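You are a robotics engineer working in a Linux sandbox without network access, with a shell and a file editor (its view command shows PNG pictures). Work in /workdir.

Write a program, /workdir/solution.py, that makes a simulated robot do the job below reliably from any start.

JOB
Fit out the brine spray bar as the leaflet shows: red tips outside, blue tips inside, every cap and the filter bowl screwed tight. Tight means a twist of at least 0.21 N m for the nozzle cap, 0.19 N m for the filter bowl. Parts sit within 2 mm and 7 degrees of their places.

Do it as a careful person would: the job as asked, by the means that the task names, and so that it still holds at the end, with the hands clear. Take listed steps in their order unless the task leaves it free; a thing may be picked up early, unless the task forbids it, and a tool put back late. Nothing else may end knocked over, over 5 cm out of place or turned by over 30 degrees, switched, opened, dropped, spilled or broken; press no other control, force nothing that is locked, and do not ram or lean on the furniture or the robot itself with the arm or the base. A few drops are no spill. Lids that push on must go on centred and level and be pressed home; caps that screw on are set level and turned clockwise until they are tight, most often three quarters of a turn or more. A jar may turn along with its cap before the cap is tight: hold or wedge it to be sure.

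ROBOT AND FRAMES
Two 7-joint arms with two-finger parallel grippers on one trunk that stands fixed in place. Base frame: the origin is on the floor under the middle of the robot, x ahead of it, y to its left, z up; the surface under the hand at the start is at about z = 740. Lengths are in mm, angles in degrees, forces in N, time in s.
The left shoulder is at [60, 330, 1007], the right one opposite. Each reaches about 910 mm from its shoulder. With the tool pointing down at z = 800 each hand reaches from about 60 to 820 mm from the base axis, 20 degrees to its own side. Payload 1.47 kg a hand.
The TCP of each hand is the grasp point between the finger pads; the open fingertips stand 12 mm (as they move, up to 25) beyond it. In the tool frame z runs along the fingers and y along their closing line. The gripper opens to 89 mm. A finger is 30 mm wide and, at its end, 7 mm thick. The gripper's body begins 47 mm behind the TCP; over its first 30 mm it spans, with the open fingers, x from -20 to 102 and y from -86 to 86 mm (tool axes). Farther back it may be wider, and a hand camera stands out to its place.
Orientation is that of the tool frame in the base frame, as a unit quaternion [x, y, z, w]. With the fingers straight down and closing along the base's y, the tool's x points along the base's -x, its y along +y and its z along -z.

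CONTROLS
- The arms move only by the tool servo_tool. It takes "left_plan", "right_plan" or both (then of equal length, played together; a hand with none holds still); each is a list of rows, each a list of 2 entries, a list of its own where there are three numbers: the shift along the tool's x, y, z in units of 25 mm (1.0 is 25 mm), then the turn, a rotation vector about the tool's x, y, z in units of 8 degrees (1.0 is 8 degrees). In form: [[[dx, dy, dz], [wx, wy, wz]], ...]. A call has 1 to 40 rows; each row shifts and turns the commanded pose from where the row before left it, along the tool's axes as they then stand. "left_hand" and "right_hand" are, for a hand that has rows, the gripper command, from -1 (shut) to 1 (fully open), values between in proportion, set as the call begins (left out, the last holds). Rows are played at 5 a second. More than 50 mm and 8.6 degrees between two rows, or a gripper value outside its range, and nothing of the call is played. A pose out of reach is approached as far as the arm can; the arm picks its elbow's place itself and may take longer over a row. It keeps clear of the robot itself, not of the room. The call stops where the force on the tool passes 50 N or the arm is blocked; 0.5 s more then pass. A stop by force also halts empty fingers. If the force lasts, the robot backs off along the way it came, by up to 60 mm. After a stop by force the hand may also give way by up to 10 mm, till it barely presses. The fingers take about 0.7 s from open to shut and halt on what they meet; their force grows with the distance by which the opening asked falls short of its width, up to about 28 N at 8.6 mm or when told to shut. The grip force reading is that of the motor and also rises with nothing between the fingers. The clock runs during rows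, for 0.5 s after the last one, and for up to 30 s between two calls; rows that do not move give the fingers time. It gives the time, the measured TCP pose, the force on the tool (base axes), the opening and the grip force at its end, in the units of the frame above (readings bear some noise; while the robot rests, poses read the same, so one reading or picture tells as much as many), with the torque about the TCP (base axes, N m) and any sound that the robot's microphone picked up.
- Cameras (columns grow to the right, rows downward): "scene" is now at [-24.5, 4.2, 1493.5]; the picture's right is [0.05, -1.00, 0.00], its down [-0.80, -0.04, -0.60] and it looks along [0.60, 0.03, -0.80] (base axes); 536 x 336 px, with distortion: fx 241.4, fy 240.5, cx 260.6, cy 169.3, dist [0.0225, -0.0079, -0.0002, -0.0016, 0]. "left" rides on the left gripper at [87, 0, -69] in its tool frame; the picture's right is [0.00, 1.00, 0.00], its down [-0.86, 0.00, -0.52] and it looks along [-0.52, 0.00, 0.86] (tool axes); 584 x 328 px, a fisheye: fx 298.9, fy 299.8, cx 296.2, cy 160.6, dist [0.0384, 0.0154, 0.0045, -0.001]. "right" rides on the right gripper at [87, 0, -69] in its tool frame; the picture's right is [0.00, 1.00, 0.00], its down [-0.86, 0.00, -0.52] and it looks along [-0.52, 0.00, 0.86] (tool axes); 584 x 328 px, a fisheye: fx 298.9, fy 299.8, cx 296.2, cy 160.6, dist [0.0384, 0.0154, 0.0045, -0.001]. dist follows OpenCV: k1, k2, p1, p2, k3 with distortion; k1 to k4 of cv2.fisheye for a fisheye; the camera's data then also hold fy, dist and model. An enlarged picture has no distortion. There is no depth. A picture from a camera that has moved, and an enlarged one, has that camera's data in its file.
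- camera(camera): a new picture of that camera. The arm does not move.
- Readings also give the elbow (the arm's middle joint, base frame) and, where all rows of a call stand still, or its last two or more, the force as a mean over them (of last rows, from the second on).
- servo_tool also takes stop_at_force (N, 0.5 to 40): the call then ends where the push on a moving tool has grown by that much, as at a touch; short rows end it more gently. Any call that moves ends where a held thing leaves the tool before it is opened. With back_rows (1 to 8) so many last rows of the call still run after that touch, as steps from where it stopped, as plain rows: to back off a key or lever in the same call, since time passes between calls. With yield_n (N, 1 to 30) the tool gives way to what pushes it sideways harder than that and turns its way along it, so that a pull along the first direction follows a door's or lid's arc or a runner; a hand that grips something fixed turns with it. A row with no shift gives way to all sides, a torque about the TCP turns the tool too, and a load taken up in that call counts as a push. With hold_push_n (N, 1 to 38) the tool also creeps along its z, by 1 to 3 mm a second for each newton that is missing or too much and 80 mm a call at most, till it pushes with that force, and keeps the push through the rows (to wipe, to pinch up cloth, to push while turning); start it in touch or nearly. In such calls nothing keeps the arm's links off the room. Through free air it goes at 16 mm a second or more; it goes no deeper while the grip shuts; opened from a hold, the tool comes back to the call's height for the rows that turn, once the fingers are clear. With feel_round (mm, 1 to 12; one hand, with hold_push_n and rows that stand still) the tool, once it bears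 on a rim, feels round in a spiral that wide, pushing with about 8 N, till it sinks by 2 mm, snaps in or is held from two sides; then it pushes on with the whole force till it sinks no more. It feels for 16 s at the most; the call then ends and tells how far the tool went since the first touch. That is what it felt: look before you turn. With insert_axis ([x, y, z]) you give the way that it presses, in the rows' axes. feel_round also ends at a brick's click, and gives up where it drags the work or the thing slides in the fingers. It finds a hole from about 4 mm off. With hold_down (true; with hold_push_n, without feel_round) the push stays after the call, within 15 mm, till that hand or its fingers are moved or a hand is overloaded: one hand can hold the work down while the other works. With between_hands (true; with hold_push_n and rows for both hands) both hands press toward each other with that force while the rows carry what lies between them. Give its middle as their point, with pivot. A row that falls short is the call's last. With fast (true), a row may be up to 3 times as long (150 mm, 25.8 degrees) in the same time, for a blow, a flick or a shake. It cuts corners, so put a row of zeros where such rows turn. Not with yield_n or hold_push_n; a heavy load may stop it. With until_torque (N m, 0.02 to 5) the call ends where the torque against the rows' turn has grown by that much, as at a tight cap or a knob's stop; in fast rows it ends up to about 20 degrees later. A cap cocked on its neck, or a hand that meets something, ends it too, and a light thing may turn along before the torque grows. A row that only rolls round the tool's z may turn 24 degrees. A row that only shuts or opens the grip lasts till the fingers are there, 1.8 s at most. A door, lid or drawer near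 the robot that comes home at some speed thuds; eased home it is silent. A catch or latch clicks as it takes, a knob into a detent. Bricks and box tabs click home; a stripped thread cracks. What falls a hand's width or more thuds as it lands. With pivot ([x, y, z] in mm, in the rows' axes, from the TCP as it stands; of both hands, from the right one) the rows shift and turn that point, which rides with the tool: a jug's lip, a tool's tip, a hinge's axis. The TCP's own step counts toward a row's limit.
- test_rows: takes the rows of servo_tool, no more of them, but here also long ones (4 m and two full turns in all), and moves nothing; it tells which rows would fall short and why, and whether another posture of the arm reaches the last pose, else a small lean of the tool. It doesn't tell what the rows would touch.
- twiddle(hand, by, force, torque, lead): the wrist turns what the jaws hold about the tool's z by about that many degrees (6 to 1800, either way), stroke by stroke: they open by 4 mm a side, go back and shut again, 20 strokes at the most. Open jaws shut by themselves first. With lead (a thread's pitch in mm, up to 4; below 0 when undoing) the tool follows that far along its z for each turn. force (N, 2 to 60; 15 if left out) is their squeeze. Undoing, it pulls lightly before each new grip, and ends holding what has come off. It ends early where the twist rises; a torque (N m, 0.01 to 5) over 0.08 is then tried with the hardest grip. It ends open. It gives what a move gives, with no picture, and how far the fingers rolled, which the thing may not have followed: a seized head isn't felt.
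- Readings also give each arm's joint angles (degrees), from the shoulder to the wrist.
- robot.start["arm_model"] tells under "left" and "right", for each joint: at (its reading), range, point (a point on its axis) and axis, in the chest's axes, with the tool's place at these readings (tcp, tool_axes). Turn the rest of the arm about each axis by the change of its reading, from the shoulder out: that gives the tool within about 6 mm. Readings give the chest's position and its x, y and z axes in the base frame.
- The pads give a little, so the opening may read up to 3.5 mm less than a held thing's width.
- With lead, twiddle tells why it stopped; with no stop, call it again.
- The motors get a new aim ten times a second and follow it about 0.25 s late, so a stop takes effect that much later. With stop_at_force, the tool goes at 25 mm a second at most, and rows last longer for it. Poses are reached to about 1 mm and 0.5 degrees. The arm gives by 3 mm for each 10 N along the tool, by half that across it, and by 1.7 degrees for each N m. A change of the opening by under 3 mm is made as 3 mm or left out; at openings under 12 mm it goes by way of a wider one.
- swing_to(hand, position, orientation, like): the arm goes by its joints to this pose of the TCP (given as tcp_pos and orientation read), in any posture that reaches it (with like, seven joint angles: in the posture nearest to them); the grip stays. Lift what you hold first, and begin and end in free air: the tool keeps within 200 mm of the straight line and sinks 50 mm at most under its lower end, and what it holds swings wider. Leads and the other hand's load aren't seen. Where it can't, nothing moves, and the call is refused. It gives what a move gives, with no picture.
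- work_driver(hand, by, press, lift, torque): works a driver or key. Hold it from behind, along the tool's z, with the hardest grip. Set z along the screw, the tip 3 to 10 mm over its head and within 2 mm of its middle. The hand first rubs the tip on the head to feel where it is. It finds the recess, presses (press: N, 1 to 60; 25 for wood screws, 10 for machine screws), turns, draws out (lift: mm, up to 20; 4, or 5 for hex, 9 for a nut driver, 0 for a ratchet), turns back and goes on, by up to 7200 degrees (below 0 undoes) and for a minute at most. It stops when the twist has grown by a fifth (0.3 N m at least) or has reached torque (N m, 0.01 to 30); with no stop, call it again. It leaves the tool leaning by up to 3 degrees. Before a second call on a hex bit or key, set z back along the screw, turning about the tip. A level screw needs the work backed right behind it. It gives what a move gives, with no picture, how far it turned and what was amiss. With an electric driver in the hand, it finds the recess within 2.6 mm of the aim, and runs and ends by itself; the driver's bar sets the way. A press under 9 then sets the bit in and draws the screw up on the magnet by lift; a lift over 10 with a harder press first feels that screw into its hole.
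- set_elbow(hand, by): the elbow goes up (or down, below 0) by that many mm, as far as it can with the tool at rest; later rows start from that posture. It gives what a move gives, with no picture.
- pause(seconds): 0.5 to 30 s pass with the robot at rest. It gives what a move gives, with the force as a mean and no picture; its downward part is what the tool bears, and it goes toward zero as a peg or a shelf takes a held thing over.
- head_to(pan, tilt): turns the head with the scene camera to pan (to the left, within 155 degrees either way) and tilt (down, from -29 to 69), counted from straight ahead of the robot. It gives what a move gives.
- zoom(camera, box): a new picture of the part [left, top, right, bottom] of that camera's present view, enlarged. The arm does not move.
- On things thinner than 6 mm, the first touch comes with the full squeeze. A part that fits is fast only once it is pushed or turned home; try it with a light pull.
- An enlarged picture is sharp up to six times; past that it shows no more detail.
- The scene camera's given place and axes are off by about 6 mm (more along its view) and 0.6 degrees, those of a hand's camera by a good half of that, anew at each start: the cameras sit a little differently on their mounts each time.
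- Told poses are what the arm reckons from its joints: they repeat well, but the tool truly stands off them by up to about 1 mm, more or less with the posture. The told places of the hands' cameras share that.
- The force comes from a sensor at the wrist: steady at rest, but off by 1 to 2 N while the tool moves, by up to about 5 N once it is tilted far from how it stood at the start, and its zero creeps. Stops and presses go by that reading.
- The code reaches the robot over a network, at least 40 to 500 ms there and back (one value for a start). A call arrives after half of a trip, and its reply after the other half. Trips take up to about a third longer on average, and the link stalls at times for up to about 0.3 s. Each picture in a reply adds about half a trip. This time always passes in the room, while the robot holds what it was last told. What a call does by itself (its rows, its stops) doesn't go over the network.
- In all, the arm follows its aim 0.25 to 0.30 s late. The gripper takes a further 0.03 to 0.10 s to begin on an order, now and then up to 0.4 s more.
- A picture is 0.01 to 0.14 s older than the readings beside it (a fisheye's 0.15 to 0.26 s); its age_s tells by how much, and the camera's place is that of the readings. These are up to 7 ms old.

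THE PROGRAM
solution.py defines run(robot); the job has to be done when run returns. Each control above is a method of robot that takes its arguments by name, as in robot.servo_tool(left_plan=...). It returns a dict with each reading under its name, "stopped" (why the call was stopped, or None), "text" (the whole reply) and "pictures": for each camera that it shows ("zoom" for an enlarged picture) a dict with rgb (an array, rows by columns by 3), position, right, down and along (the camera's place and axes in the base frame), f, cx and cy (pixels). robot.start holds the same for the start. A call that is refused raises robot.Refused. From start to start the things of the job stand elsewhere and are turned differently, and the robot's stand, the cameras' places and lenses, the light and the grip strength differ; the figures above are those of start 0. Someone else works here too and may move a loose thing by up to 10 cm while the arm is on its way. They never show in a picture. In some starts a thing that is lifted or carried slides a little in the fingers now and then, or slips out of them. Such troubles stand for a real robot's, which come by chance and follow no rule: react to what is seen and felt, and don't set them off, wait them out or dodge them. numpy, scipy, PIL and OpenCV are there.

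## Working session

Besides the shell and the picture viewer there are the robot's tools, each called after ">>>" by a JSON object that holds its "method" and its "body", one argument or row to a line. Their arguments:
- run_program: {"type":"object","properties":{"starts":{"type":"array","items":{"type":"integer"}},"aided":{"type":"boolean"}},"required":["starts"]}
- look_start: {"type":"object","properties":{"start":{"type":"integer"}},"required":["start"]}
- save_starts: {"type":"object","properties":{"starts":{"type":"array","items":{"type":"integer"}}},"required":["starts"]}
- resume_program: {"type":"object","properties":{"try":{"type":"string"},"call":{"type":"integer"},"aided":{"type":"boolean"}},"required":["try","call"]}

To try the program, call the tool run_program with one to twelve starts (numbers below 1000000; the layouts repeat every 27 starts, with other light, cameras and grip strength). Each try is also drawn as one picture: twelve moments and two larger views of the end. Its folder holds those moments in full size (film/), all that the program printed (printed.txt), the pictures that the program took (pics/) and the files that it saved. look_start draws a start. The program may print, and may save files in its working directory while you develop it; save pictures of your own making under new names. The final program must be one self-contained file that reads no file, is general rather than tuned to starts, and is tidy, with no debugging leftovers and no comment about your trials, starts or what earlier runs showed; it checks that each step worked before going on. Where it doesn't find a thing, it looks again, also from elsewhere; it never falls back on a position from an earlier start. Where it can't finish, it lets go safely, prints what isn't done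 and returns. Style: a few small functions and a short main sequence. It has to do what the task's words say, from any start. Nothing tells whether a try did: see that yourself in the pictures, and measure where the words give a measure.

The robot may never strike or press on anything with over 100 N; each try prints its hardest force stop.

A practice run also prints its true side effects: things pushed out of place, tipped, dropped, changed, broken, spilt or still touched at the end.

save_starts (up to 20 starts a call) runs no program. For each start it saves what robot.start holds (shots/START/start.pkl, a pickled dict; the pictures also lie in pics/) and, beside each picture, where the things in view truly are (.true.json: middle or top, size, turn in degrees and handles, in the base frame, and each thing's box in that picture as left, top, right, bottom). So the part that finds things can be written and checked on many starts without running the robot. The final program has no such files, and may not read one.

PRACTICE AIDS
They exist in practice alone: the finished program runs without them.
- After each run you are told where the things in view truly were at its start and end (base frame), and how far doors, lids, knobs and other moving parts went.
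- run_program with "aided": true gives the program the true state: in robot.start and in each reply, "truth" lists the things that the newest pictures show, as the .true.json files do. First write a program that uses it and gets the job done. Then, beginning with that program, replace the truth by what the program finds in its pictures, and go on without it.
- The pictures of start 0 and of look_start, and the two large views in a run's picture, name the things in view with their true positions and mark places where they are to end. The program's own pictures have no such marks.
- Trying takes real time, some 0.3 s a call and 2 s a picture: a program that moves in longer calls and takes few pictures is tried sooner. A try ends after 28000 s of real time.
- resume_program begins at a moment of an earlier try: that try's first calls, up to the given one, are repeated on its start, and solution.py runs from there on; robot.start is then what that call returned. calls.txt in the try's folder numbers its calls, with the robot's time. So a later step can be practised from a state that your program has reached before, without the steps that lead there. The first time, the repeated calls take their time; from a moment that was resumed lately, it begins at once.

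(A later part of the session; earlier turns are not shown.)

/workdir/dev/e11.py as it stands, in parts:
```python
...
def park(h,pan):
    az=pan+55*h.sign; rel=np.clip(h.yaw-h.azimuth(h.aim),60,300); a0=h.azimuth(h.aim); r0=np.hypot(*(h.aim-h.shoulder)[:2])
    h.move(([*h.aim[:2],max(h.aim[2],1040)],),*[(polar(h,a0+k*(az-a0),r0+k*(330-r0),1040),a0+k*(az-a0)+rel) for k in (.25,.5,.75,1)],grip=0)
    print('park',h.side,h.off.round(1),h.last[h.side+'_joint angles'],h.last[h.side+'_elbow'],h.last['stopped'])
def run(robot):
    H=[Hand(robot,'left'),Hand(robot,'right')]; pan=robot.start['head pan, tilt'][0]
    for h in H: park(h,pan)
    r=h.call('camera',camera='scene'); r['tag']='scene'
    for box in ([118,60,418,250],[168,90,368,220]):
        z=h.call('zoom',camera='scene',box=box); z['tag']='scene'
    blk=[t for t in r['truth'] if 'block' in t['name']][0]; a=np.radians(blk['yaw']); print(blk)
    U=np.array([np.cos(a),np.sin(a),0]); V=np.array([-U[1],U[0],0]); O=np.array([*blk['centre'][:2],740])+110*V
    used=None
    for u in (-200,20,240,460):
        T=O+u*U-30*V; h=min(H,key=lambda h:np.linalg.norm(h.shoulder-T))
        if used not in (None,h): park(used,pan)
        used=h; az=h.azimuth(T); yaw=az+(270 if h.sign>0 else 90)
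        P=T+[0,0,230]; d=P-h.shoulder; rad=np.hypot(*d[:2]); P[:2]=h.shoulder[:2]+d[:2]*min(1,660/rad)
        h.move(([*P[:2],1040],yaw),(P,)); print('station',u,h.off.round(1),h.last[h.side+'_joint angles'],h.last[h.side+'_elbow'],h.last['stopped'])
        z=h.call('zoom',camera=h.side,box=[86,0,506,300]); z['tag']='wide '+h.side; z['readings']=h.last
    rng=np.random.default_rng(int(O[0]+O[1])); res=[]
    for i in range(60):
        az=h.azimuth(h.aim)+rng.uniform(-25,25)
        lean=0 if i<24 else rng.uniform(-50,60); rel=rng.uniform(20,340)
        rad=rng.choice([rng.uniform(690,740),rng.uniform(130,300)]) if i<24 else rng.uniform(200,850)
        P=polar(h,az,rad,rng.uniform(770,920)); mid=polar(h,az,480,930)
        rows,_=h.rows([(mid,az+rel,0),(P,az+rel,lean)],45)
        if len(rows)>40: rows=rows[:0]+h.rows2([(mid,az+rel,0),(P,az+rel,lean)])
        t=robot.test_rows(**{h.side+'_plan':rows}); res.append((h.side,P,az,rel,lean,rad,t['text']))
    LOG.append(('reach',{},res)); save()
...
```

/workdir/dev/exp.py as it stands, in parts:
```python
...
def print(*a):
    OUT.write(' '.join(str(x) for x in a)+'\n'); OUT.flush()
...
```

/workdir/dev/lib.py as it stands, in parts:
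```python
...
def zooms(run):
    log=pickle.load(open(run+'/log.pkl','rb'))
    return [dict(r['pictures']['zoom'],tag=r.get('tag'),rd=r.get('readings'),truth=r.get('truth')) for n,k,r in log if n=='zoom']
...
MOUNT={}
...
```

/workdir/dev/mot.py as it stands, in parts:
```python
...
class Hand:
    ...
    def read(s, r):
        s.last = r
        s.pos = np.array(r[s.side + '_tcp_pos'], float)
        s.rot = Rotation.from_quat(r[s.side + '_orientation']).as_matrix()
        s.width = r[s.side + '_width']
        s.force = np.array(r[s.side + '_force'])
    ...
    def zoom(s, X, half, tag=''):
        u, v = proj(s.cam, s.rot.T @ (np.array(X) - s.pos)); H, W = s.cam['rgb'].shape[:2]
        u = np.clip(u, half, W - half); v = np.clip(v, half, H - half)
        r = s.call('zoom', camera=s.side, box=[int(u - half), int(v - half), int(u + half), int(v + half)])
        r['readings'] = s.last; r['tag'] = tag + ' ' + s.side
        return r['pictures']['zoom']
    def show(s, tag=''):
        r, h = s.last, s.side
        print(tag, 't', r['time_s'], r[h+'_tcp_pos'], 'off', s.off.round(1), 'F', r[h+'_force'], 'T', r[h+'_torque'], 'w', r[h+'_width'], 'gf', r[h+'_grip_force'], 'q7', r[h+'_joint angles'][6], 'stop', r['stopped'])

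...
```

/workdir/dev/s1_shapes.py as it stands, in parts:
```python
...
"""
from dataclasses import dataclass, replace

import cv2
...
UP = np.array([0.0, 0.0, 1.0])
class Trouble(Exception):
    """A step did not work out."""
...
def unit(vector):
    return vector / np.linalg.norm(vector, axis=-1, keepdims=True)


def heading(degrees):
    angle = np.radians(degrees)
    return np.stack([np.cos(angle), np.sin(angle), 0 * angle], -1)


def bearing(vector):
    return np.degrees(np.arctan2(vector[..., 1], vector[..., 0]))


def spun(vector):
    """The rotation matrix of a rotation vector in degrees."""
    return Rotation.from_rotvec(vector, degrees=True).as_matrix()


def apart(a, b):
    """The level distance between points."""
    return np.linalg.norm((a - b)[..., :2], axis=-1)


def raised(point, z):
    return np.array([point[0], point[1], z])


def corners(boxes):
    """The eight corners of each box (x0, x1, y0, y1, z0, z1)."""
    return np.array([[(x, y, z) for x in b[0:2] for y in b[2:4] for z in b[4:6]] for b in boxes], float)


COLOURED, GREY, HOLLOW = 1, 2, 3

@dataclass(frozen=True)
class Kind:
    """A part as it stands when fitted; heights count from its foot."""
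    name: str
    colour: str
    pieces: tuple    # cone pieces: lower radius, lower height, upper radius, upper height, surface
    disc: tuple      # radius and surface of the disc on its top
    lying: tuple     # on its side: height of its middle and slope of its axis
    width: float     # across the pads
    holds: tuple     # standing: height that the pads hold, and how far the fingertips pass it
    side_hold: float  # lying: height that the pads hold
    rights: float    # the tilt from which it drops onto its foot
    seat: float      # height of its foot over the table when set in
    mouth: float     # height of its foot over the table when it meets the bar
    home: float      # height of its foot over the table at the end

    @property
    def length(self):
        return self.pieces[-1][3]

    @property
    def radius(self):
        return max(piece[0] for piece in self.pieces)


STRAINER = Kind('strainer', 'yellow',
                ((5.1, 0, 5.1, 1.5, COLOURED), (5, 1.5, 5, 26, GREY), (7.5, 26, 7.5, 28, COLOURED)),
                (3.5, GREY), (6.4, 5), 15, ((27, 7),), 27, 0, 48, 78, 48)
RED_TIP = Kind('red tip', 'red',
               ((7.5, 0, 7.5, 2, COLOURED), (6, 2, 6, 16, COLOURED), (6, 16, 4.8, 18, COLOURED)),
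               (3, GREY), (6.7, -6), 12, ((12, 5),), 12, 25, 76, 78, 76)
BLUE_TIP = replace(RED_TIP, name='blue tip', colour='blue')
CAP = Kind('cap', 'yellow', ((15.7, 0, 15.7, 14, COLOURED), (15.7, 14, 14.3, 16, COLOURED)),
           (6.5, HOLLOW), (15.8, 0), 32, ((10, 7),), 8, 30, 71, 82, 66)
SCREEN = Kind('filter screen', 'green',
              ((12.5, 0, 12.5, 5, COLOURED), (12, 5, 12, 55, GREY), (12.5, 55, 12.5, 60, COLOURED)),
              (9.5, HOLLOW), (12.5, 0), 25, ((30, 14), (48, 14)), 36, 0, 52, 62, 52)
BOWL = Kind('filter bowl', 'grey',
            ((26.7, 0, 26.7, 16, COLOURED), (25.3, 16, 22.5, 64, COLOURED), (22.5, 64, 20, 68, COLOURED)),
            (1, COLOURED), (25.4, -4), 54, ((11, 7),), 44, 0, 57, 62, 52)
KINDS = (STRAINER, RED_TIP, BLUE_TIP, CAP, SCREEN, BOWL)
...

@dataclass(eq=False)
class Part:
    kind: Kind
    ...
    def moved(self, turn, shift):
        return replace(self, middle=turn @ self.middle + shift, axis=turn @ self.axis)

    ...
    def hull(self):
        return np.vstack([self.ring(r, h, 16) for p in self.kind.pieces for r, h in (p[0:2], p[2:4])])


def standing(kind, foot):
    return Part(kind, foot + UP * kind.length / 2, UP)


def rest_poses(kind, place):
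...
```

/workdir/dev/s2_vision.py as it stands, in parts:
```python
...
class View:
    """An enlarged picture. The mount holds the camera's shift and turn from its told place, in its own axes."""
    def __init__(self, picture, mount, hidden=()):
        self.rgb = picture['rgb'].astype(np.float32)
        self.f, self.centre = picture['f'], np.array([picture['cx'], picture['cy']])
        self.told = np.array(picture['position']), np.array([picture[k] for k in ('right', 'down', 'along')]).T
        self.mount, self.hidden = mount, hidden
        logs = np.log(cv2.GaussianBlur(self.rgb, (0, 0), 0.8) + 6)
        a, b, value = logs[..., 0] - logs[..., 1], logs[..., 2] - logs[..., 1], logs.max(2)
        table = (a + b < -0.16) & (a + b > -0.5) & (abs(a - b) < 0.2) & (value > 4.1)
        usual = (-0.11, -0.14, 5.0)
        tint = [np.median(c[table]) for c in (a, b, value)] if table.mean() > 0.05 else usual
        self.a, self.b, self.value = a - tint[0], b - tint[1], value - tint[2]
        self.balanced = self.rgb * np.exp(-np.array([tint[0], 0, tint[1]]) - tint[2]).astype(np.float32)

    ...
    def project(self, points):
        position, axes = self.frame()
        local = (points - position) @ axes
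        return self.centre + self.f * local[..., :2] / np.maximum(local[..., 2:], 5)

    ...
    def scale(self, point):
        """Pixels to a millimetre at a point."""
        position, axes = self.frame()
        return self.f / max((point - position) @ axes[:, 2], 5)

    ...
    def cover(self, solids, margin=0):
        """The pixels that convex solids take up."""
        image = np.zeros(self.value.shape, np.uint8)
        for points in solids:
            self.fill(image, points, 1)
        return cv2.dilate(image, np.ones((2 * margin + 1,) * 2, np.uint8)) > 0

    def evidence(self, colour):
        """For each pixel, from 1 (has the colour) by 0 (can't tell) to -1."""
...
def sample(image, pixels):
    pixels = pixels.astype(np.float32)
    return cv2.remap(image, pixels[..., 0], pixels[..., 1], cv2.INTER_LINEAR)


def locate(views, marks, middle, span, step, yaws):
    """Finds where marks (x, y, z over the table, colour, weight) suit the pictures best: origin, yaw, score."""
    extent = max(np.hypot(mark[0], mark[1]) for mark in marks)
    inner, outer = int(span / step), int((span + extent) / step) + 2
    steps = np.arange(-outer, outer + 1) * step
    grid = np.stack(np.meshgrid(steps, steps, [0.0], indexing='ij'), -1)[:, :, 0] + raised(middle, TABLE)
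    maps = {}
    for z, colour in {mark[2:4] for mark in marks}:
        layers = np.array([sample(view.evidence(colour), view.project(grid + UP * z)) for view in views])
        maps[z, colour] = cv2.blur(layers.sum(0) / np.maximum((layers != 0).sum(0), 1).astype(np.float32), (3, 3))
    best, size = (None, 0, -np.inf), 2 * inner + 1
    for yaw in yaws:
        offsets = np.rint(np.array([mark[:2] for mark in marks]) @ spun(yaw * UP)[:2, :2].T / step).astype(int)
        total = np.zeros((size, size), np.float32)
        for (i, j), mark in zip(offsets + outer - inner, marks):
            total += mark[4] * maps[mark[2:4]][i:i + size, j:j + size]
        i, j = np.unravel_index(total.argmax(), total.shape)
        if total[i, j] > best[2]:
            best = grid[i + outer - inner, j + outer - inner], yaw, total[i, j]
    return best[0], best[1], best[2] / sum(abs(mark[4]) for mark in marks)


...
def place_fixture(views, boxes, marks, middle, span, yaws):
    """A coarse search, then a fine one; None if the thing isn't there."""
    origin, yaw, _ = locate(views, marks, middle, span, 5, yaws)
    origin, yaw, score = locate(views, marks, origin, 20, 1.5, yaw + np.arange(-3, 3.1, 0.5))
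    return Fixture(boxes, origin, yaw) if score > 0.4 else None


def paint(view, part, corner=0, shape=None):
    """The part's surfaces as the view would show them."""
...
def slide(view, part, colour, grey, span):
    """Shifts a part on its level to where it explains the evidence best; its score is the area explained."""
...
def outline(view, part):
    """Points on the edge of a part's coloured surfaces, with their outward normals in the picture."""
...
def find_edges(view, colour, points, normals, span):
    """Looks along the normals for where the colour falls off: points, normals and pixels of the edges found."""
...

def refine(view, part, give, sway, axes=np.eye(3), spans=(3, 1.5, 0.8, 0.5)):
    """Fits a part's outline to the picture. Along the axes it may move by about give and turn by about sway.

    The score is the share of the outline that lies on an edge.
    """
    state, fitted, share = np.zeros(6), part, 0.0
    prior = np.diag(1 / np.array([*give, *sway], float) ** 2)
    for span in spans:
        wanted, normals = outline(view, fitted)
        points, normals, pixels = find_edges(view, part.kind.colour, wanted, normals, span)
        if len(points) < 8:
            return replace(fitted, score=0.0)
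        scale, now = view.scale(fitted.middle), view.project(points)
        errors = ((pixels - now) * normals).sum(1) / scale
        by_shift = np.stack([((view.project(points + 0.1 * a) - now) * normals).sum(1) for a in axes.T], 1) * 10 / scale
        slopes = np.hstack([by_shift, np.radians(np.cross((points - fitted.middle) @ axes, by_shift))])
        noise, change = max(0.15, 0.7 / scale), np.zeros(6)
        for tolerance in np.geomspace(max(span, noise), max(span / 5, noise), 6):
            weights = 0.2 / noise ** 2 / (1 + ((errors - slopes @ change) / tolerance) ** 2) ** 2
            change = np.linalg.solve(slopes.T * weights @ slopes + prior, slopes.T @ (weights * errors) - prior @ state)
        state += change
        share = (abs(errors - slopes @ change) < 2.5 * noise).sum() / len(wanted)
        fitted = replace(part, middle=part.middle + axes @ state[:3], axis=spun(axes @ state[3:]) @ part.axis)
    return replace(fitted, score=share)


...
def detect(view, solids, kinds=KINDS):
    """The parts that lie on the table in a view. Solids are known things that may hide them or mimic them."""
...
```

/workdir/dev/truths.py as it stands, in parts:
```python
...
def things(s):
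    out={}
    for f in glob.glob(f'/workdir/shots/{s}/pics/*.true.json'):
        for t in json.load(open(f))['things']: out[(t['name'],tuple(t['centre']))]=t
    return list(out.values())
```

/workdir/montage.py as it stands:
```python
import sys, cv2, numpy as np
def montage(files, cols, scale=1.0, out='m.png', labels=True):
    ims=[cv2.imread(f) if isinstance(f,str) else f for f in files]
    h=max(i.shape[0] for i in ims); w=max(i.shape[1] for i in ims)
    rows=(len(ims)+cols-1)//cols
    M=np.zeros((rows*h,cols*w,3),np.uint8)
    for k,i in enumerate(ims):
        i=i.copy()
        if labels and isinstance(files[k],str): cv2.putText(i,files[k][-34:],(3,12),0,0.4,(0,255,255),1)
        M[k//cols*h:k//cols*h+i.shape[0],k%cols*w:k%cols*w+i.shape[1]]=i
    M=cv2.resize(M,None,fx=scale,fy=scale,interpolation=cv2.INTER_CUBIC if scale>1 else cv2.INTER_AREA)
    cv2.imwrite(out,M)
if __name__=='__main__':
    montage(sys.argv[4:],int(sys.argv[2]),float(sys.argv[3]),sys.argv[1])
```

```bash
cd /workdir; python3 - <<'E'
import re
s=open('dev/s1_shapes.py').read()
a=s.index('@dataclass(frozen=True)\nclass Kind'); b=s.index('@dataclass(eq=False)\nclass Part')
new='''@dataclass(frozen=True)
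class Kind:
    """A part as it stands when fitted. Heights count from its foot; mouth, seat and home from the table."""
    name: str
    colour: str
    pieces: tuple           # cone pieces: lower radius, lower height, upper radius, upper height, surface
    disc: tuple             # radius and surface of the disc on its top
    lying: tuple = ()       # on its side: height of its middle over the table and slope of its axis
    holds: tuple = ()       # standing: heights that the pads may hold, and how far the fingertips pass them
    side_hold: tuple = ()   # the same for it on its side
    rights: float = 0       # the tilt from which it drops onto its foot
    mouth: float = 0        # where its foot is when it meets the bar, ...
    seat: float = 0         # ... when the fingers let go, ...
    home: float = 0         # ... and at the end

    @property
    def length(self):
        return self.pieces[-1][3]

    @property
    def radius(self):
        return max(piece[0] for piece in self.pieces)

    def width(self, height):
        return 2 * max(piece[0] for piece in self.pieces if piece[1] <= height <= piece[3])


STRAINER = Kind('strainer', 'yellow',
                ((5.1, 0, 5.1, 1.5, COLOURED), (5, 1.5, 5, 26, GREY), (7.5, 26, 7.5, 28, COLOURED)),
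                (3.5, GREY), (6.4, 5), ((27, 7),), (27, 4.5), rights=0, mouth=76, seat=60, home=48)
RED_TIP = Kind('red tip', 'red',
               ((7.5, 0, 7.5, 2, COLOURED), (6, 2, 6, 16, COLOURED), (6, 16, 4.8, 18, COLOURED)),
               (3, GREY), (6.7, -6), ((12, 5),), (13, 4), rights=25, mouth=78, seat=76, home=76)
BLUE_TIP = replace(RED_TIP, name='blue tip', colour='blue')
CAP = Kind('cap', 'yellow', ((15.7, 0, 15.7, 14, COLOURED), (15.7, 14, 14.3, 16, COLOURED)),
           (6.5, HOLLOW), (15.8, 0), ((10, 7),), (8, 7), rights=30, mouth=80, seat=71, home=66)
SCREEN = Kind('filter screen', 'green',
              ((12.5, 0, 12.5, 4, COLOURED), (12, 4, 12, 56, GREY), (12.5, 56, 12.5, 60, COLOURED)),
              (9.5, HOLLOW), (12.5, 0), ((42, 16), (52, 12)), (38, 10), rights=0, mouth=62, seat=52, home=52)
BOWL = Kind('filter bowl', 'grey',
            ((26.7, 0, 26.7, 16, COLOURED), (25.3, 16, 22.5, 64, COLOURED), (22.5, 64, 20, 68, COLOURED)),
            (1, COLOURED), (25.4, -4), ((11, 7),), (44, 17), rights=0, mouth=62, seat=57, home=52)
KINDS = (STRAINER, RED_TIP, BLUE_TIP, CAP, SCREEN, BOWL)
BORE = Kind('bore of a nozzle', 'shade', ((8.08, 0, 8.08, 0.01, COLOURED),), (1, COLOURED))

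# Fixed things as boxes in their own frames: x along the thing, z over the table. Boxes with a square foot are round.
HEAD, NOZZLES, CLAMPS, RIM = 0, (95, 175, 255, 335), (52, 215, 373), 78
BAR = ([(-55, -27, -6, 6, 27, 41), (27, 385, -12.5, 12.5, 21, 47), (380, 396, -15, 15, 19, 49),
        (-27, 27, -27, 27, 0, 50), (-22, 22, -22, 22, 50, 63)]
       + [box for x in NOZZLES for box in ((x - 14, x + 14, -17, 17, 17, 51), (x - 11, x + 11, -11, 11, 51, RIM))]
       + [box for x in CLAMPS for box in ((x - 7, x + 7, -18, 18, 0, 52), (x - 9, x + 9, -42, 42, 0, 6))])
BLOCK = [(-91, 91, -23, 23, 0, 19)]
LEAFLET = [(-215, 215, z / 2 - 6, 200, z, z + 30) for z in range(0, 270, 30)]


@dataclass
class Fixture:
    boxes: list
    origin: np.ndarray
    yaw: float

    def world(self, points):
        return self.origin + np.asarray(points, float) @ spun(self.yaw * UP).T

    def columns(self):
        """The room that it takes, seen from above: x, y, yaw, half length, half width, radius and top."""
        for x0, x1, y0, y1, _, z1 in self.boxes:
            x, y, top = self.world([(x0 + x1) / 2, (y0 + y1) / 2, z1])
            length, width = (x1 - x0) / 2, (y1 - y0) / 2
            yield (x, y, 0, 0, 0, width, top) if length == width else (x, y, self.yaw, length, width, 0, top)


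'''
s=s[:a]+new+s[b:]
s=s.replace('''        return np.vstack([self.ring(r, h, 16) for p in self.kind.pieces for r, h in (p[0:2], p[2:4])])
''','''        return np.vstack([self.ring(r, h, 16) for p in self.kind.pieces for r, h in (p[0:2], p[2:4])])

    def columns(self):
        radius, length, top = self.kind.radius, self.kind.length / 2, self.hull()[:, 2].max()
        shape = (length, radius, 0) if 30 < self.tilt < 150 else (length * np.hypot(*self.axis[:2]), 0, radius)
        yield (*self.middle[:2], bearing(self.axis), *shape, top)
''')
s=s.replace('from dataclasses import dataclass, replace\n','import heapq\nfrom dataclasses import dataclass, replace\nfrom functools import lru_cache\nfrom itertools import product\n')
s=s.replace('''def raised(point, z):''','''def wrapped(degrees):
    return (degrees + 180) % 360 - 180


def raised(point, z):''')
open('dev/s1_shapes.py','w').write(s)

v=open('dev/s2_vision.py').read()
v=v.replace("def refine(view, part, give, sway, axes=np.eye(3), spans=(3, 1.5, 0.8, 0.5)):","def refine(view, part, give, sway, axes=np.eye(3), spans=(3, 1.5, 0.8, 0.5), lowest=0):")
v=v.replace("""    The score is the share of the outline that lies on an edge.
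""","""    What lies below lowest is hidden. The score is the share of the outline that lies on an edge.
""")
v=v.replace("""        points, normals, pixels = find_edges(view, part.kind.colour, wanted, normals, span)
""","""        shown = wanted[:, 2] > lowest
        points, normals, pixels = find_edges(view, part.kind.colour, wanted[shown], normals[shown], span)
""").replace("/ len(wanted)","/ shown.sum()")
v=v.replace("return Fixture(boxes, origin, yaw) if score > 0.4 else None","return Fixture(boxes, origin, yaw) if score > 0.55 else None")
v=v.rstrip('\n')+'''


def find_landmark(view, mark):
    """A bore or a standing part, within 15 mm of where it is thought to be."""
    if mark.kind is BORE:
        steps = np.arange(-120, 121) * 0.2
        grid = np.stack(np.meshgrid(steps, steps, [0.0]), -1)[:, :, 0]
        beyond = np.linalg.norm(grid[74:-74, 74:-74], axis=2) - BORE.radius
        ring = beyond * np.exp(-0.5 * (beyond / 0.3) ** 2)
        ring -= abs(ring) * ring.sum() / abs(ring).sum()
        image = sample(view.evidence('shade'), view.project(mark.middle + grid))
        column, row = cv2.minMaxLoc(cv2.matchTemplate(image, ring.astype(np.float32), cv2.TM_CCORR))[3]
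        mark = replace(mark, middle=mark.middle + grid[row + 46, column + 46])
    else:
        mark = slide(view, mark, view.evidence(mark.kind.colour), view.evidence('grey'), 15)
    return refine(view, mark, (2, 2, 2), (0.1, 0.1, 0.1), spans=(1, 0.6, 0.5))


def adjust(mount, sightings, count):
    """Sets a camera's mount so that its sightings (view, number, landmark) agree. Gives the landmarks' places."""
    edges = []
    for view, number, mark, z in sightings:
        points, normals, pixels = find_edges(view, mark.kind.colour, *outline(view, mark), 0.5)
        edges.append((view, number, points - mark.middle + UP * z, normals / view.scale(mark.middle), pixels))
    starts = [np.mean([s[2].middle[:2] for s in sightings if s[1] == number], 0) for number in range(count)]

    def misfit(values):
        mount[:], places = values[:6], values[6:].reshape(-1, 2)
        errors = [((view.project(points + raised(places[number], 0)) - pixels) * normals).sum(1)
                  for view, number, points, normals, pixels in edges]
        return np.concatenate(errors + [mount * [0.1, 0.1, 0.1, 1, 1, 1]])

    result = least_squares(misfit, np.append(mount, starts), loss='soft_l1', f_scale=0.15)
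    if np.median(abs(misfit(result.x))) > 0.4:
        raise Trouble('the views of a hand camera do not agree')
    return result.x[6:].reshape(-1, 2)

'''
open('dev/s2_vision.py','w').write(v)
E
cat > dev/t3.py <<'E'
from lib import *
for s in (0,7,11,5):
    Z=zooms(f'runs/008_start{s}')
    for h in ('left','right'):
        L=[p for p in Z if p['tag'].endswith(h)]; mount=np.zeros(6)
        c0=np.array(L[1]['rd'][h+'_tcp_pos'])+[5,-6,0]; c0[2]=818; t=time.time()
        S=[(v,0,find_landmark(v,Part(BORE,c0,UP)),818) for v in [View(p,mount) for p in L]]
        print(s,h,np.array([x[2].score for x in S]),time.time()-t)
        print('  all',adjust(mount,S,1),mount,MOUNT[s,h]); mount[:]=0
        print('  sub',adjust(mount,[S[i] for i in (0,2,3,5,7,10)],1),mount,time.time()-t)
print([(p['rd']['right_tcp_pos'],round(float(bearing(np.array(p['along']))))) for p in L])
E
python3 dev/t3.py
```

```text
0 left [0.86 1.   0.88 0.9  0.85 0.85 0.91 0.87 0.81 0.85 0.96 0.88] 0.6607058048248291
  all [[598.97  24.74]] [ 0.61 -0.39 -1.55 -0.12 -0.02 -0.08] [ 0.26 -0.28 -1.15 -0.1   0.11 -0.01]
  sub [[598.98  24.71]] [ 0.08 -0.47 -0.65 -0.22  0.15 -0.39] 0.7456564903259277
0 right [0.8  0.9  0.92 0.94 0.83 0.88 0.84 0.87 0.86 0.96 1.   1.  ] 0.6206958293914795
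  all [[ 598.7  -135.82]] [-4.56 -1.45 -3.19  0.02 -0.22  0.28] [-4.96 -2.09 -3.65 -0.2  -0.08  0.08]
  sub [[ 598.79 -135.86]] [-4.26 -1.75 -4.03 -0.08 -0.51 -0.94] 0.7318058013916016
7 left [0.87 1.   0.9  0.9  0.77 0.88 0.9  0.84 0.77 0.88 0.94 0.88] 0.454007625579834
  all [[600.18 -25.58]] [-3.41  1.54  3.95 -0.26  0.05 -0.07] [-3.31  2.19  5.14 -0.08  0.03  0.08]
  sub [[600.23 -25.61]] [-3.68  1.17  4.5  -0.41  0.15 -0.19] 0.5512568950653076
7 right [0.91 0.93 0.86 0.91 0.87 0.88 0.8  0.89 0.88 0.95 1.   1.  ] 0.49942779541015625
  all [[ 600.96 -185.18]] [ 1.95  0.11 -3.2   0.1  -0.53 -0.49] [ 1.56 -0.58 -4.04 -0.12 -0.33 -0.08]
  sub [[ 600.89 -185.14]] [ 1.64 -0.23 -2.54 -0.06 -0.33  0.14] 0.6000983715057373
11 left [0.88 1.   0.9  0.9  0.81 0.88 0.94 0.86 0.82 0.9  0.94 0.94] 0.4928100109100342
  all [[549.67  75.  ]] [ 2.31 -4.61  2.02 -0.19 -0.15 -0.2 ] [ 1.47 -3.85  3.47 -0.    0.18 -0.18]
  sub [[549.61  74.98]] [ 1.68 -4.63  1.73 -0.19  0.18  0.31] 0.5966556072235107
11 right [0.79 0.92 0.92 0.88 0.83 0.93 0.88 0.88 0.84 0.98 1.   1.  ] 0.46874284744262695
  all [[550.65 -83.89]] [ 1.47 -2.79 -2.18  0.22  0.19 -0.05] [ 1.14 -2.63 -1.27  0.22  0.28 -0.2 ]
  sub [[550.7  -83.91]] [ 1.97 -2.58 -2.04  0.28 -0.22 -1.56] 0.571418285369873
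5 left [0.86 1.   0.76 0.78 0.82 0.86 0.88 0.89 0.82 0.85 0.98 0.98] 0.4399886131286621
  all [[649.36  24.28]] [ 0.99 -0.01 -3.67 -0.25  0.25  0.28] [ 0.62 -0.06 -5.54 -0.27  0.42 -0.14]
  sub [[649.62  24.26]] [ 0.85  0.97 -2.53  0.05  0.25  0.29] 0.536895751953125
5 right [0.86 0.94 0.9  0.86 0.87 0.96 0.94 0.88 0.84 0.96 1.   1.  ] 0.43322205543518066
  all [[ 649.39 -135.25]] [ 2.28 -3.7   1.46  0.2   0.49  0.26] [ 2.6  -3.5   2.88  0.19  0.38  0.26]
  sub [[ 649.41 -135.31]] [ 1.79 -3.73  1.14  0.21  0.67  0.27] 0.5284631252288818
[([660.9, -118.7, 891.2], 58), ([650.0, -135.6, 856.2], 58), ([650.0, -135.9, 856.4], 112), ([661.9, -162.8, 891.8], 113), ([630.6, -131.0, 891.1], 168), ([650.3, -135.1, 856.3], 168), ([650.7, -134.9, 856.5], -136), ([671.6, -114.5, 891.4], -136), ([653.5, -154.6, 891.5], -82), ([650.2, -134.9, 856.5], -82), ([650.2, -135.6, 856.9], -22), ([622.7, -124.4, 891.2], -22)]
```

```bash
cd /workdir; cat > dev/s3_hand.py <<'E'

# ---------------------------------------------------------------- the hands
# A pose is x, y, z, yaw, roll and lean. Without roll and lean the fingers point down; lean raises the camera.

HIGH = TABLE + 310   # the height at which a hand is over everything on the table
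OPEN = 89.0


def tool_axes(pose):
    return Rotation.from_euler('ZXY', pose[3:] + [0, 0, 180], degrees=True).as_matrix()


def shifted(pose, shift):
    return np.append(pose[:3] + shift, pose[3:])


def fingertip(width):
    """How far the fingertips stand beyond the TCP."""
    return np.sqrt(55 ** 2 - (width / 2 - 9) ** 2) - 29.9


def hand_boxes(width):
    """The fingers, the gripper's body, the camera and the wrist, in the tool's axes."""
    tip, inner = fingertip(width), width / 2
    finger = (15.5, 7, 22, 0), (15.5, 14, 38, 20), (19, 22, 55, 36), (19, 38, 75, 50)
    return ([(-x, x, side * inner, side * (inner + y), tip - top, tip - bottom)
             for x, y, top, bottom in finger for side in (-1, 1)]
            + [(-21, 21, -45, 45, -75, -47), (-40, 40, -52, 52, -160, -72), (-57, 104, -25, 25, -115, -73),
               (70, 104, -20, 20, -90, -47), (-45, 45, -45, 45, -290, -160)])


@lru_cache(maxsize=None)
def hand_points(width):
    """Points on the hand's surface, dense at the fingers."""
    clouds = []
    for number, box in enumerate(hand_boxes(width)):
        gap = 5 if number < 4 else 12 if number < 8 else 22
        lines = [np.linspace(a, b, int(abs(b - a) / gap) + 2) for a, b in zip(box[::2], box[1::2])]
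        grid = np.stack(np.meshgrid(*lines), -1).reshape(-1, 3)
        clouds.append(grid[((grid == box[::2]) | (grid == box[1::2])).any(1)])
    return np.vstack(clouds)


def rows_along(poses):
    frames = [tool_axes(pose) for pose in poses]
    return [[((b - a)[:3] @ frame / 25).tolist(),
             (Rotation.from_matrix(frame.T @ after).as_rotvec(degrees=True) / 8).tolist()]
            for a, b, frame, after in zip(poses, poses[1:], frames, frames[1:])]


class Hand:
    def __init__(self, robot, side):
        start = robot.start
        self.robot, self.side, self.sign = robot, side, 1 if side == 'left' else -1
        self.shoulder = start['chest position'] + start['arm_model'][side]['point'][0] @ np.array(start['chest axes'])
        self.mount, self.held, self.seats, self.parked = np.zeros(6), None, {}, False
        self.read(start)
        camera, axes = start['pictures'][side], tool_axes(self.pose)
        self.eye = (camera['position'] - self.pose[:3]) @ axes
        self.eye_axes = np.array([camera[name] for name in ('right', 'down', 'along')]) @ axes
        self.f, self.centre = camera['f'], np.array([camera['cx'], camera['cy']])
        self.size = np.array(camera['rgb'].shape[1::-1])

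    def read(self, reply, aim=None):
        """Takes in the readings. The commanded pose is kept, since the arm stops a little short of it."""
        position = np.array(reply[self.side + '_tcp_pos'])
        angles = Rotation.from_quat(reply[self.side + '_orientation']).as_euler('ZXY', degrees=True) - [0, 0, 180]
        by_wrist = bearing(position - self.shoulder) + 180 + self.sign * reply[self.side + '_joint angles'][6]
        near = np.array([by_wrist, 0, 0]) if aim is None else aim[3:]
        self.pose = np.append(position, near + wrapped(angles - near))
        play = np.repeat([0.6, 0.3], 3)
        self.aim = self.pose if aim is None else np.clip(aim, self.pose - play, self.pose + play)
        self.width, self.twist = reply[self.side + '_width'], reply[self.side + '_torque'][2]

    def azimuth(self, point):
        return bearing(point[:3] - self.shoulder)

    def yaws(self, point):
        """The yaws that the wrist can take over a point."""
        return self.azimuth(point) + np.arange(20, 341, 10)

    def strain(self, pose):
        """Zero within easy reach, growing toward the arm's limits and infinite beyond them."""
        x, y, z = (pose[:3] - self.shoulder) @ tool_axes(pose) - [0, 0, 247]
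        stretch, roll = np.hypot(np.hypot(x, y) - 76, z), abs(np.degrees(np.arctan2(y, x)))
        if not 130 < stretch < 646 or roll > 161:
            return np.inf
        return max(stretch - 605, 230 - stretch, 0) / 15 + max(roll - 130, 0) / 30

    def route(self, poses, step=45.0, turn=7.5):
        """Poses in even steps through the given ones, on arcs round the shoulder."""
        way = [poses[0]]
        for a, b in zip(poses, poses[1:]):
            angles = self.azimuth(a), self.azimuth(b)
            radii = apart(a[:3], self.shoulder), apart(b[:3], self.shoulder)
            length = np.linalg.norm([np.radians(angles[1] - angles[0]) * max(radii), radii[1] - radii[0], (b - a)[2]])
            count = int(max(length / step, np.linalg.norm((b - a)[3:]) / turn)) + 1
            steps = np.linspace([*angles[:1], *radii[:1], *a[2:]], [*angles[1:], *radii[1:], *b[2:]], count + 1)
            way += [np.append((self.shoulder + heading(s[0]) * s[1])[:2], s[2:]) for s in steps[1:]]
        return way

    def can_follow(self, poses):
        rows = rows_along(self.route([self.aim, *poses], 200, 40))[:40]
        try:
            return 'hand would fall short' not in self.robot.test_rows(**{self.side + '_plan': rows})['text']
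        except self.robot.Refused:
            return False

    def move(self, *poses, step=45.0, turn=7.5, rest=2, **options):
        """Goes through poses. Tells whether it was stopped."""
        way = self.route([self.aim, *poses], step, turn)
        rows = rows_along(way + [way[-1]] * rest)
        for first in range(0, len(rows), 40):
            reply = self.robot.servo_tool(**{self.side + '_plan': rows[first:first + 40]}, **options)
            if reply['stopped']:
                break
        self.read(reply, way[-1])
        self.parked = False
        if self.held and self.width < 2 * min(piece[0] for piece in self.held.kind.pieces) - 4:
            name, self.held = self.held.kind.name, None
            raise Trouble(f'the {name} slipped out of the fingers')
        return bool(reply['stopped'])

    def go(self, *poses):
        """Goes through free air."""
        if self.move(*poses) or np.linalg.norm((self.pose - poses[-1])[:3]) > 5:
            raise Trouble(f'the {self.side} hand did not get to where it was sent')

    def feel(self, pose, step=5.0):
        """Goes gently toward a pose. Tells whether it touched something."""
        return self.move(pose, step=step, rest=0, stop_at_force=4 if step > 2 else 3)

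    def grip(self, width):
        self.move(**{self.side + '_hand': 2 * min(width / OPEN, 1) - 1})

    def settle(self, pose):
        """Goes to a pose exactly: what is left of the way is too short to be driven, so it steps aside and back."""
        self.move(pose)
        for side in (1, -1) * 3:
            off = abs(self.pose - pose)[:2] > 0.25
            if not off.any():
                break
            aside = shifted(pose, np.append(off * 2.0 * side, 0))
            self.move(aside, aside, pose, rest=3)

    def carried(self, pose):
        """The held part as it stands with the hand at a pose."""
        return self.held.moved(tool_axes(pose), pose[:3])

    def hold(self, part):
        axes = tool_axes(self.pose)
        self.held = part.moved(axes.T, -self.pose[:3] @ axes)

    def look(self, point=None, radius=None):
        """An enlarged picture of a radius round a point, or else a wide one."""
        axes, middle, half = tool_axes(self.pose), self.centre, 210
        if point is not None:
            x, y, z = self.eye_axes @ ((point - self.pose[:3]) @ axes - self.eye)
            middle = middle + self.f * np.arctan2(np.hypot(x, y), z) * unit(np.array([x, y]) + 1e-9)
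            half = np.clip(self.f * np.arctan(radius / np.linalg.norm([x, y, z])), 50, 160)
            middle = np.clip(middle, half, self.size - half)
        box = np.clip([middle - half, middle + half], 0, self.size).astype(int).ravel().tolist()
        picture = self.robot.zoom(camera=self.side, box=box)['pictures']['zoom']
        return View(picture, self.mount, corners(hand_boxes(self.width)[:9]) @ axes.T + self.pose[:3])

E
cat > dev/s4_plan.py <<'E'

# ---------------------------------------------------------------- what is where

def columns_of(things):
    return np.array([column for thing in things for column in thing.columns()]).reshape(-1, 7)


def gaps(columns, points):
    """The distance of each point from each column."""
    x, y, yaw, length, width, radius, top = columns.T
    dx, dy, (cos, sin, _) = points[:, :1] - x, points[:, 1:2] - y, heading(yaw).T
    level = np.hypot(np.maximum(abs(dx * cos + dy * sin) - length, 0), np.maximum(abs(dy * cos - dx * sin) - width, 0))
    return np.hypot(np.maximum(level - radius, 0), np.maximum(points[:, 2:] - top, 0))


def clearance(columns, points, enough=12.0):
    """The least distance of points from columns, as far as it is below enough."""
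    nearby = columns[gaps(columns, raised(points.mean(0), TABLE)[None])[0] < apart(points, points.mean(0)).max() + enough]
    points = points[points[:, 2] < nearby[:, 6].max(initial=0) + enough]
    return gaps(nearby, points).min(initial=enough)


class Bench:
    """The hands, and what is known of the things on the table."""

    def __init__(self, robot):
        self.robot, self.ahead = robot, robot.start['head pan, tilt'][0]
        self.hands = [Hand(robot, 'left'), Hand(robot, 'right')]
        self.bar = self.block = self.leaflet = None
        self.loose, self.fitted, self.views = [], [], []

    def fixtures(self):
        return [thing for thing in (self.bar, self.block, self.leaflet) if thing]

    def columns(self, without=None):
        return columns_of(thing for thing in self.fixtures() + self.fitted + self.loose if thing is not without)

    def solids(self):
        held = [hand.carried(hand.pose) for hand in self.hands if hand.held]
        return ([box for thing in self.fixtures() for box in thing.world(corners(thing.boxes))]
                + [part.hull() for part in self.fitted + held])

    def seat(self, hand, place):
        """The point on the table under a place on the bar, as this hand reckons it."""
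        nearest = min(hand.seats, key=lambda x: abs(x - place), default=None)
        if nearest is None:
            return self.bar.world([place, 0, 0])
        return hand.seats[nearest] + heading(self.bar.yaw) * (place - nearest)

    def notice(self, view):
        """Brings the list of loose parts up to date with a view."""
        solids = self.solids()
        blind, table = view.cover([*solids, *view.hidden]), view.evidence('table')
        self.loose = [part for part in self.loose if not (
            shown(view, part, blind) > 0.6 and table[(paint(view, part) > 0) & ~blind].mean() > 0.3)]
        for part in detect(view, solids):
            same = [old for old in self.loose if gaps(columns_of([old]), raised(part.middle, TABLE)[None]).min() < 4]
            if shown(view, part, blind) > (0.8 if same else 0.3):
                self.loose = [old for old in self.loose if old not in same] + [part]

    def way(self, hand, start, end):
        """Up, across and down: the lowest way between two poses that is clear of things."""
        points, columns = hand_points(round(hand.width)), self.columns()
        points = np.vstack([points, hand.held.hull()]) if hand.held else points
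        front = -160 * heading(self.leaflet.yaw + 90) if self.leaflet else np.zeros(3)
        for height, detour in [*product((115, 150), (False, True)), (285, False)] if self.leaflet else [(285, False)]:
            ends = [shifted(pose, UP * max(TABLE + height - pose[2] - (points @ tool_axes(pose)[2]).min(), 0))
                    for pose in (start, end)]
            poses = [ends[0], *[shifted(pose, front) for pose in ends if detour], ends[1]]
            if all(clearance(columns, points @ tool_axes(pose).T + pose[:3]) > 10
                   for pose in hand.route(poses, 20, 10)[1:-1]):
                break
        return poses

    def travel(self, hand, pose):
        """Takes a hand to high over a pose, with the other one out of its way."""
        for other in self.hands:
            if other is not hand and not other.parked:
                self.park(other)
        first, *others = self.way(hand, hand.aim, pose)
        if first[2] > hand.aim[2] + 1:
            hand.go(first)
        hand.go(*others)

    def park(self, hand):
        azimuth = self.ahead + 55 * hand.sign
        place = raised(hand.shoulder + 330 * heading(azimuth), HIGH)
        yaw = azimuth + np.clip(hand.aim[3] - hand.azimuth(hand.aim), 60, 300)
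        first, *others = self.way(hand, hand.aim, np.append(place, [yaw, 0, 0]))
        hand.move(first)
        hand.go(*others)
        hand.parked = True

    def free_spots(self):
        """Points on the table with room all round, the roomiest first."""
        spots = self.bar.world([(x, y, 0) for x in range(-200, 521, 20) for y in range(-240, 101, 20)])
        around = spots[:, None] + 55 * heading(np.arange(0, 360, 45))
        table = np.max([sample(view.evidence('table'), view.project(around)) for view in self.views], 0)
        columns = self.columns()
        room = (gaps(columns, spots) - 0.3 * (columns[:, 6] - TABLE).clip(0, 100)).min(1) * (table.min(1) > 0)
        return [(spots[i], room[i]) for i in np.argsort(-room) if room[i] > 22]


def shown(view, part, blind):
    """The share of a part that a view can show."""
    return sample((~blind).astype(np.float32), view.project(part.hull())[None]).mean()


# ---------------------------------------------------------------- choosing a grasp

@dataclass
class Grasp:
    hand: Hand
    pose: np.ndarray
    opening: int
    width: int
    held: Part


def cheapest_first(options, judge):
    """Options are pairs of a cost and a choice; judge gives a further cost and a result. Yields by the sum."""
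    heap = []
    for number, (cost, choice) in enumerate(sorted(options, key=lambda option: option[0]) + [(np.inf, None)]):
        while heap and heap[0][0] <= cost:
            total, _, result = heapq.heappop(heap)
            yield total, result
        if cost < np.inf:
            further, result = judge(choice)
            if further < np.inf:
                heapq.heappush(heap, (cost + further, number, result))


def crowding(columns, pose, widths):
    """Zero for a hand with room, growing as it nears things, and infinite where it would touch them or the table."""
    points = np.vstack([hand_points(width) for width in widths]) @ tool_axes(pose).T + pose[:3]
    if points[:, 2].min() < TABLE + 0.9:
        return np.inf
    room = clearance(columns, points)
    return 14 / room - 14 / 12 if room > 1 else np.inf


def righting(held):
    """The roll and the lean at which a held part stands upright."""
    x, y, z = held.axis
    return np.degrees(np.arcsin(y)), wrapped(np.degrees(np.arctan2(-x, z)) - 180)


def grasp_at(hand, part, yaw, lean, hold, offset, gap):
    """The grasp with a height of the part at an offset from the pads' middle, and a gap on either side."""
    width = round(part.kind.width(hold[0]))
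    pose = np.array([0, 0, 0, yaw, 0, lean], float)
    axes = tool_axes(pose)
    pose[:3] = part.at(hold[0]) - axes @ [offset, 0, fingertip(width) - hold[1]]
    opening = round(min(2 * part.kind.radius + 2 * gap, OPEN))
    return Grasp(hand, pose, opening, width, part.moved(axes.T, -pose[:3] @ axes))


def grasp_options(hand, part):
    """Ways to take a part, each with its cost."""
    kind, yaws = part.kind, hand.yaws(part.middle)
    if part.tilt < 30:
        holds, leans = kind.holds, (0, 12, -12, 22, -22, 30, -30)
    elif part.tilt > 150:
        holds, leans = [(min(h, kind.length - h), depth) for h, depth in kind.holds], (0, 56, 62, -28, -34)
    else:
        holds, leans = [kind.side_hold], (0, 20, -20, 52, 56, 60, 64, -30, -35, -40)
        yaws = yaws[0] + (bearing(part.axis) - yaws[0]) % 180 + np.array([0, 180])
    for yaw, lean, hold, offset, gap in product(yaws, leans, holds, (0, 6, -6, 9, -9, 12, -12), (6, 2.5)):
        cost = abs(lean) / 12 * (part.tilt < 30) + (offset / 7) ** 2 + holds.index(hold) + 1.5 * (gap < 6)
        yield cost + abs(yaw - hand.aim[3]) / 300 + 0.5 * hand.parked, (hand, part, yaw, lean, hold, offset, gap)


def setting(bench, grasp, spot, height=None, tilt=0.0):
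    """The cheapest pose that has the held part's foot at a height over a spot, or else the part on the table there."""
    hand, held, (roll, lean) = grasp.hand, grasp.held, righting(grasp.held)
    columns = columns_of(bench.fixtures() + bench.fitted + [p for p in bench.loose if p is not grasp.part])

    def pose_at(yaw):
        pose = np.array([0, 0, 0, yaw, roll, lean - np.copysign(tilt, lean)])
        part = held.moved(tool_axes(pose), 0)
        pose[:3] = spot - (raised(part.middle, part.hull()[:, 2].min()) if height is None else part.at(0) - UP * height)
        return pose

    poses = [pose_at(yaw) for yaw in hand.yaws(spot)[::2]]
    options = [(hand.strain(pose) + abs(pose[3] - grasp.pose[3]) / 300, pose) for pose in poses]
    return next(cheapest_first(options, lambda pose: (crowding(columns, pose, (grasp.width, grasp.opening)), pose)),
                (np.inf, None))
E
```

```text
(no output)
```

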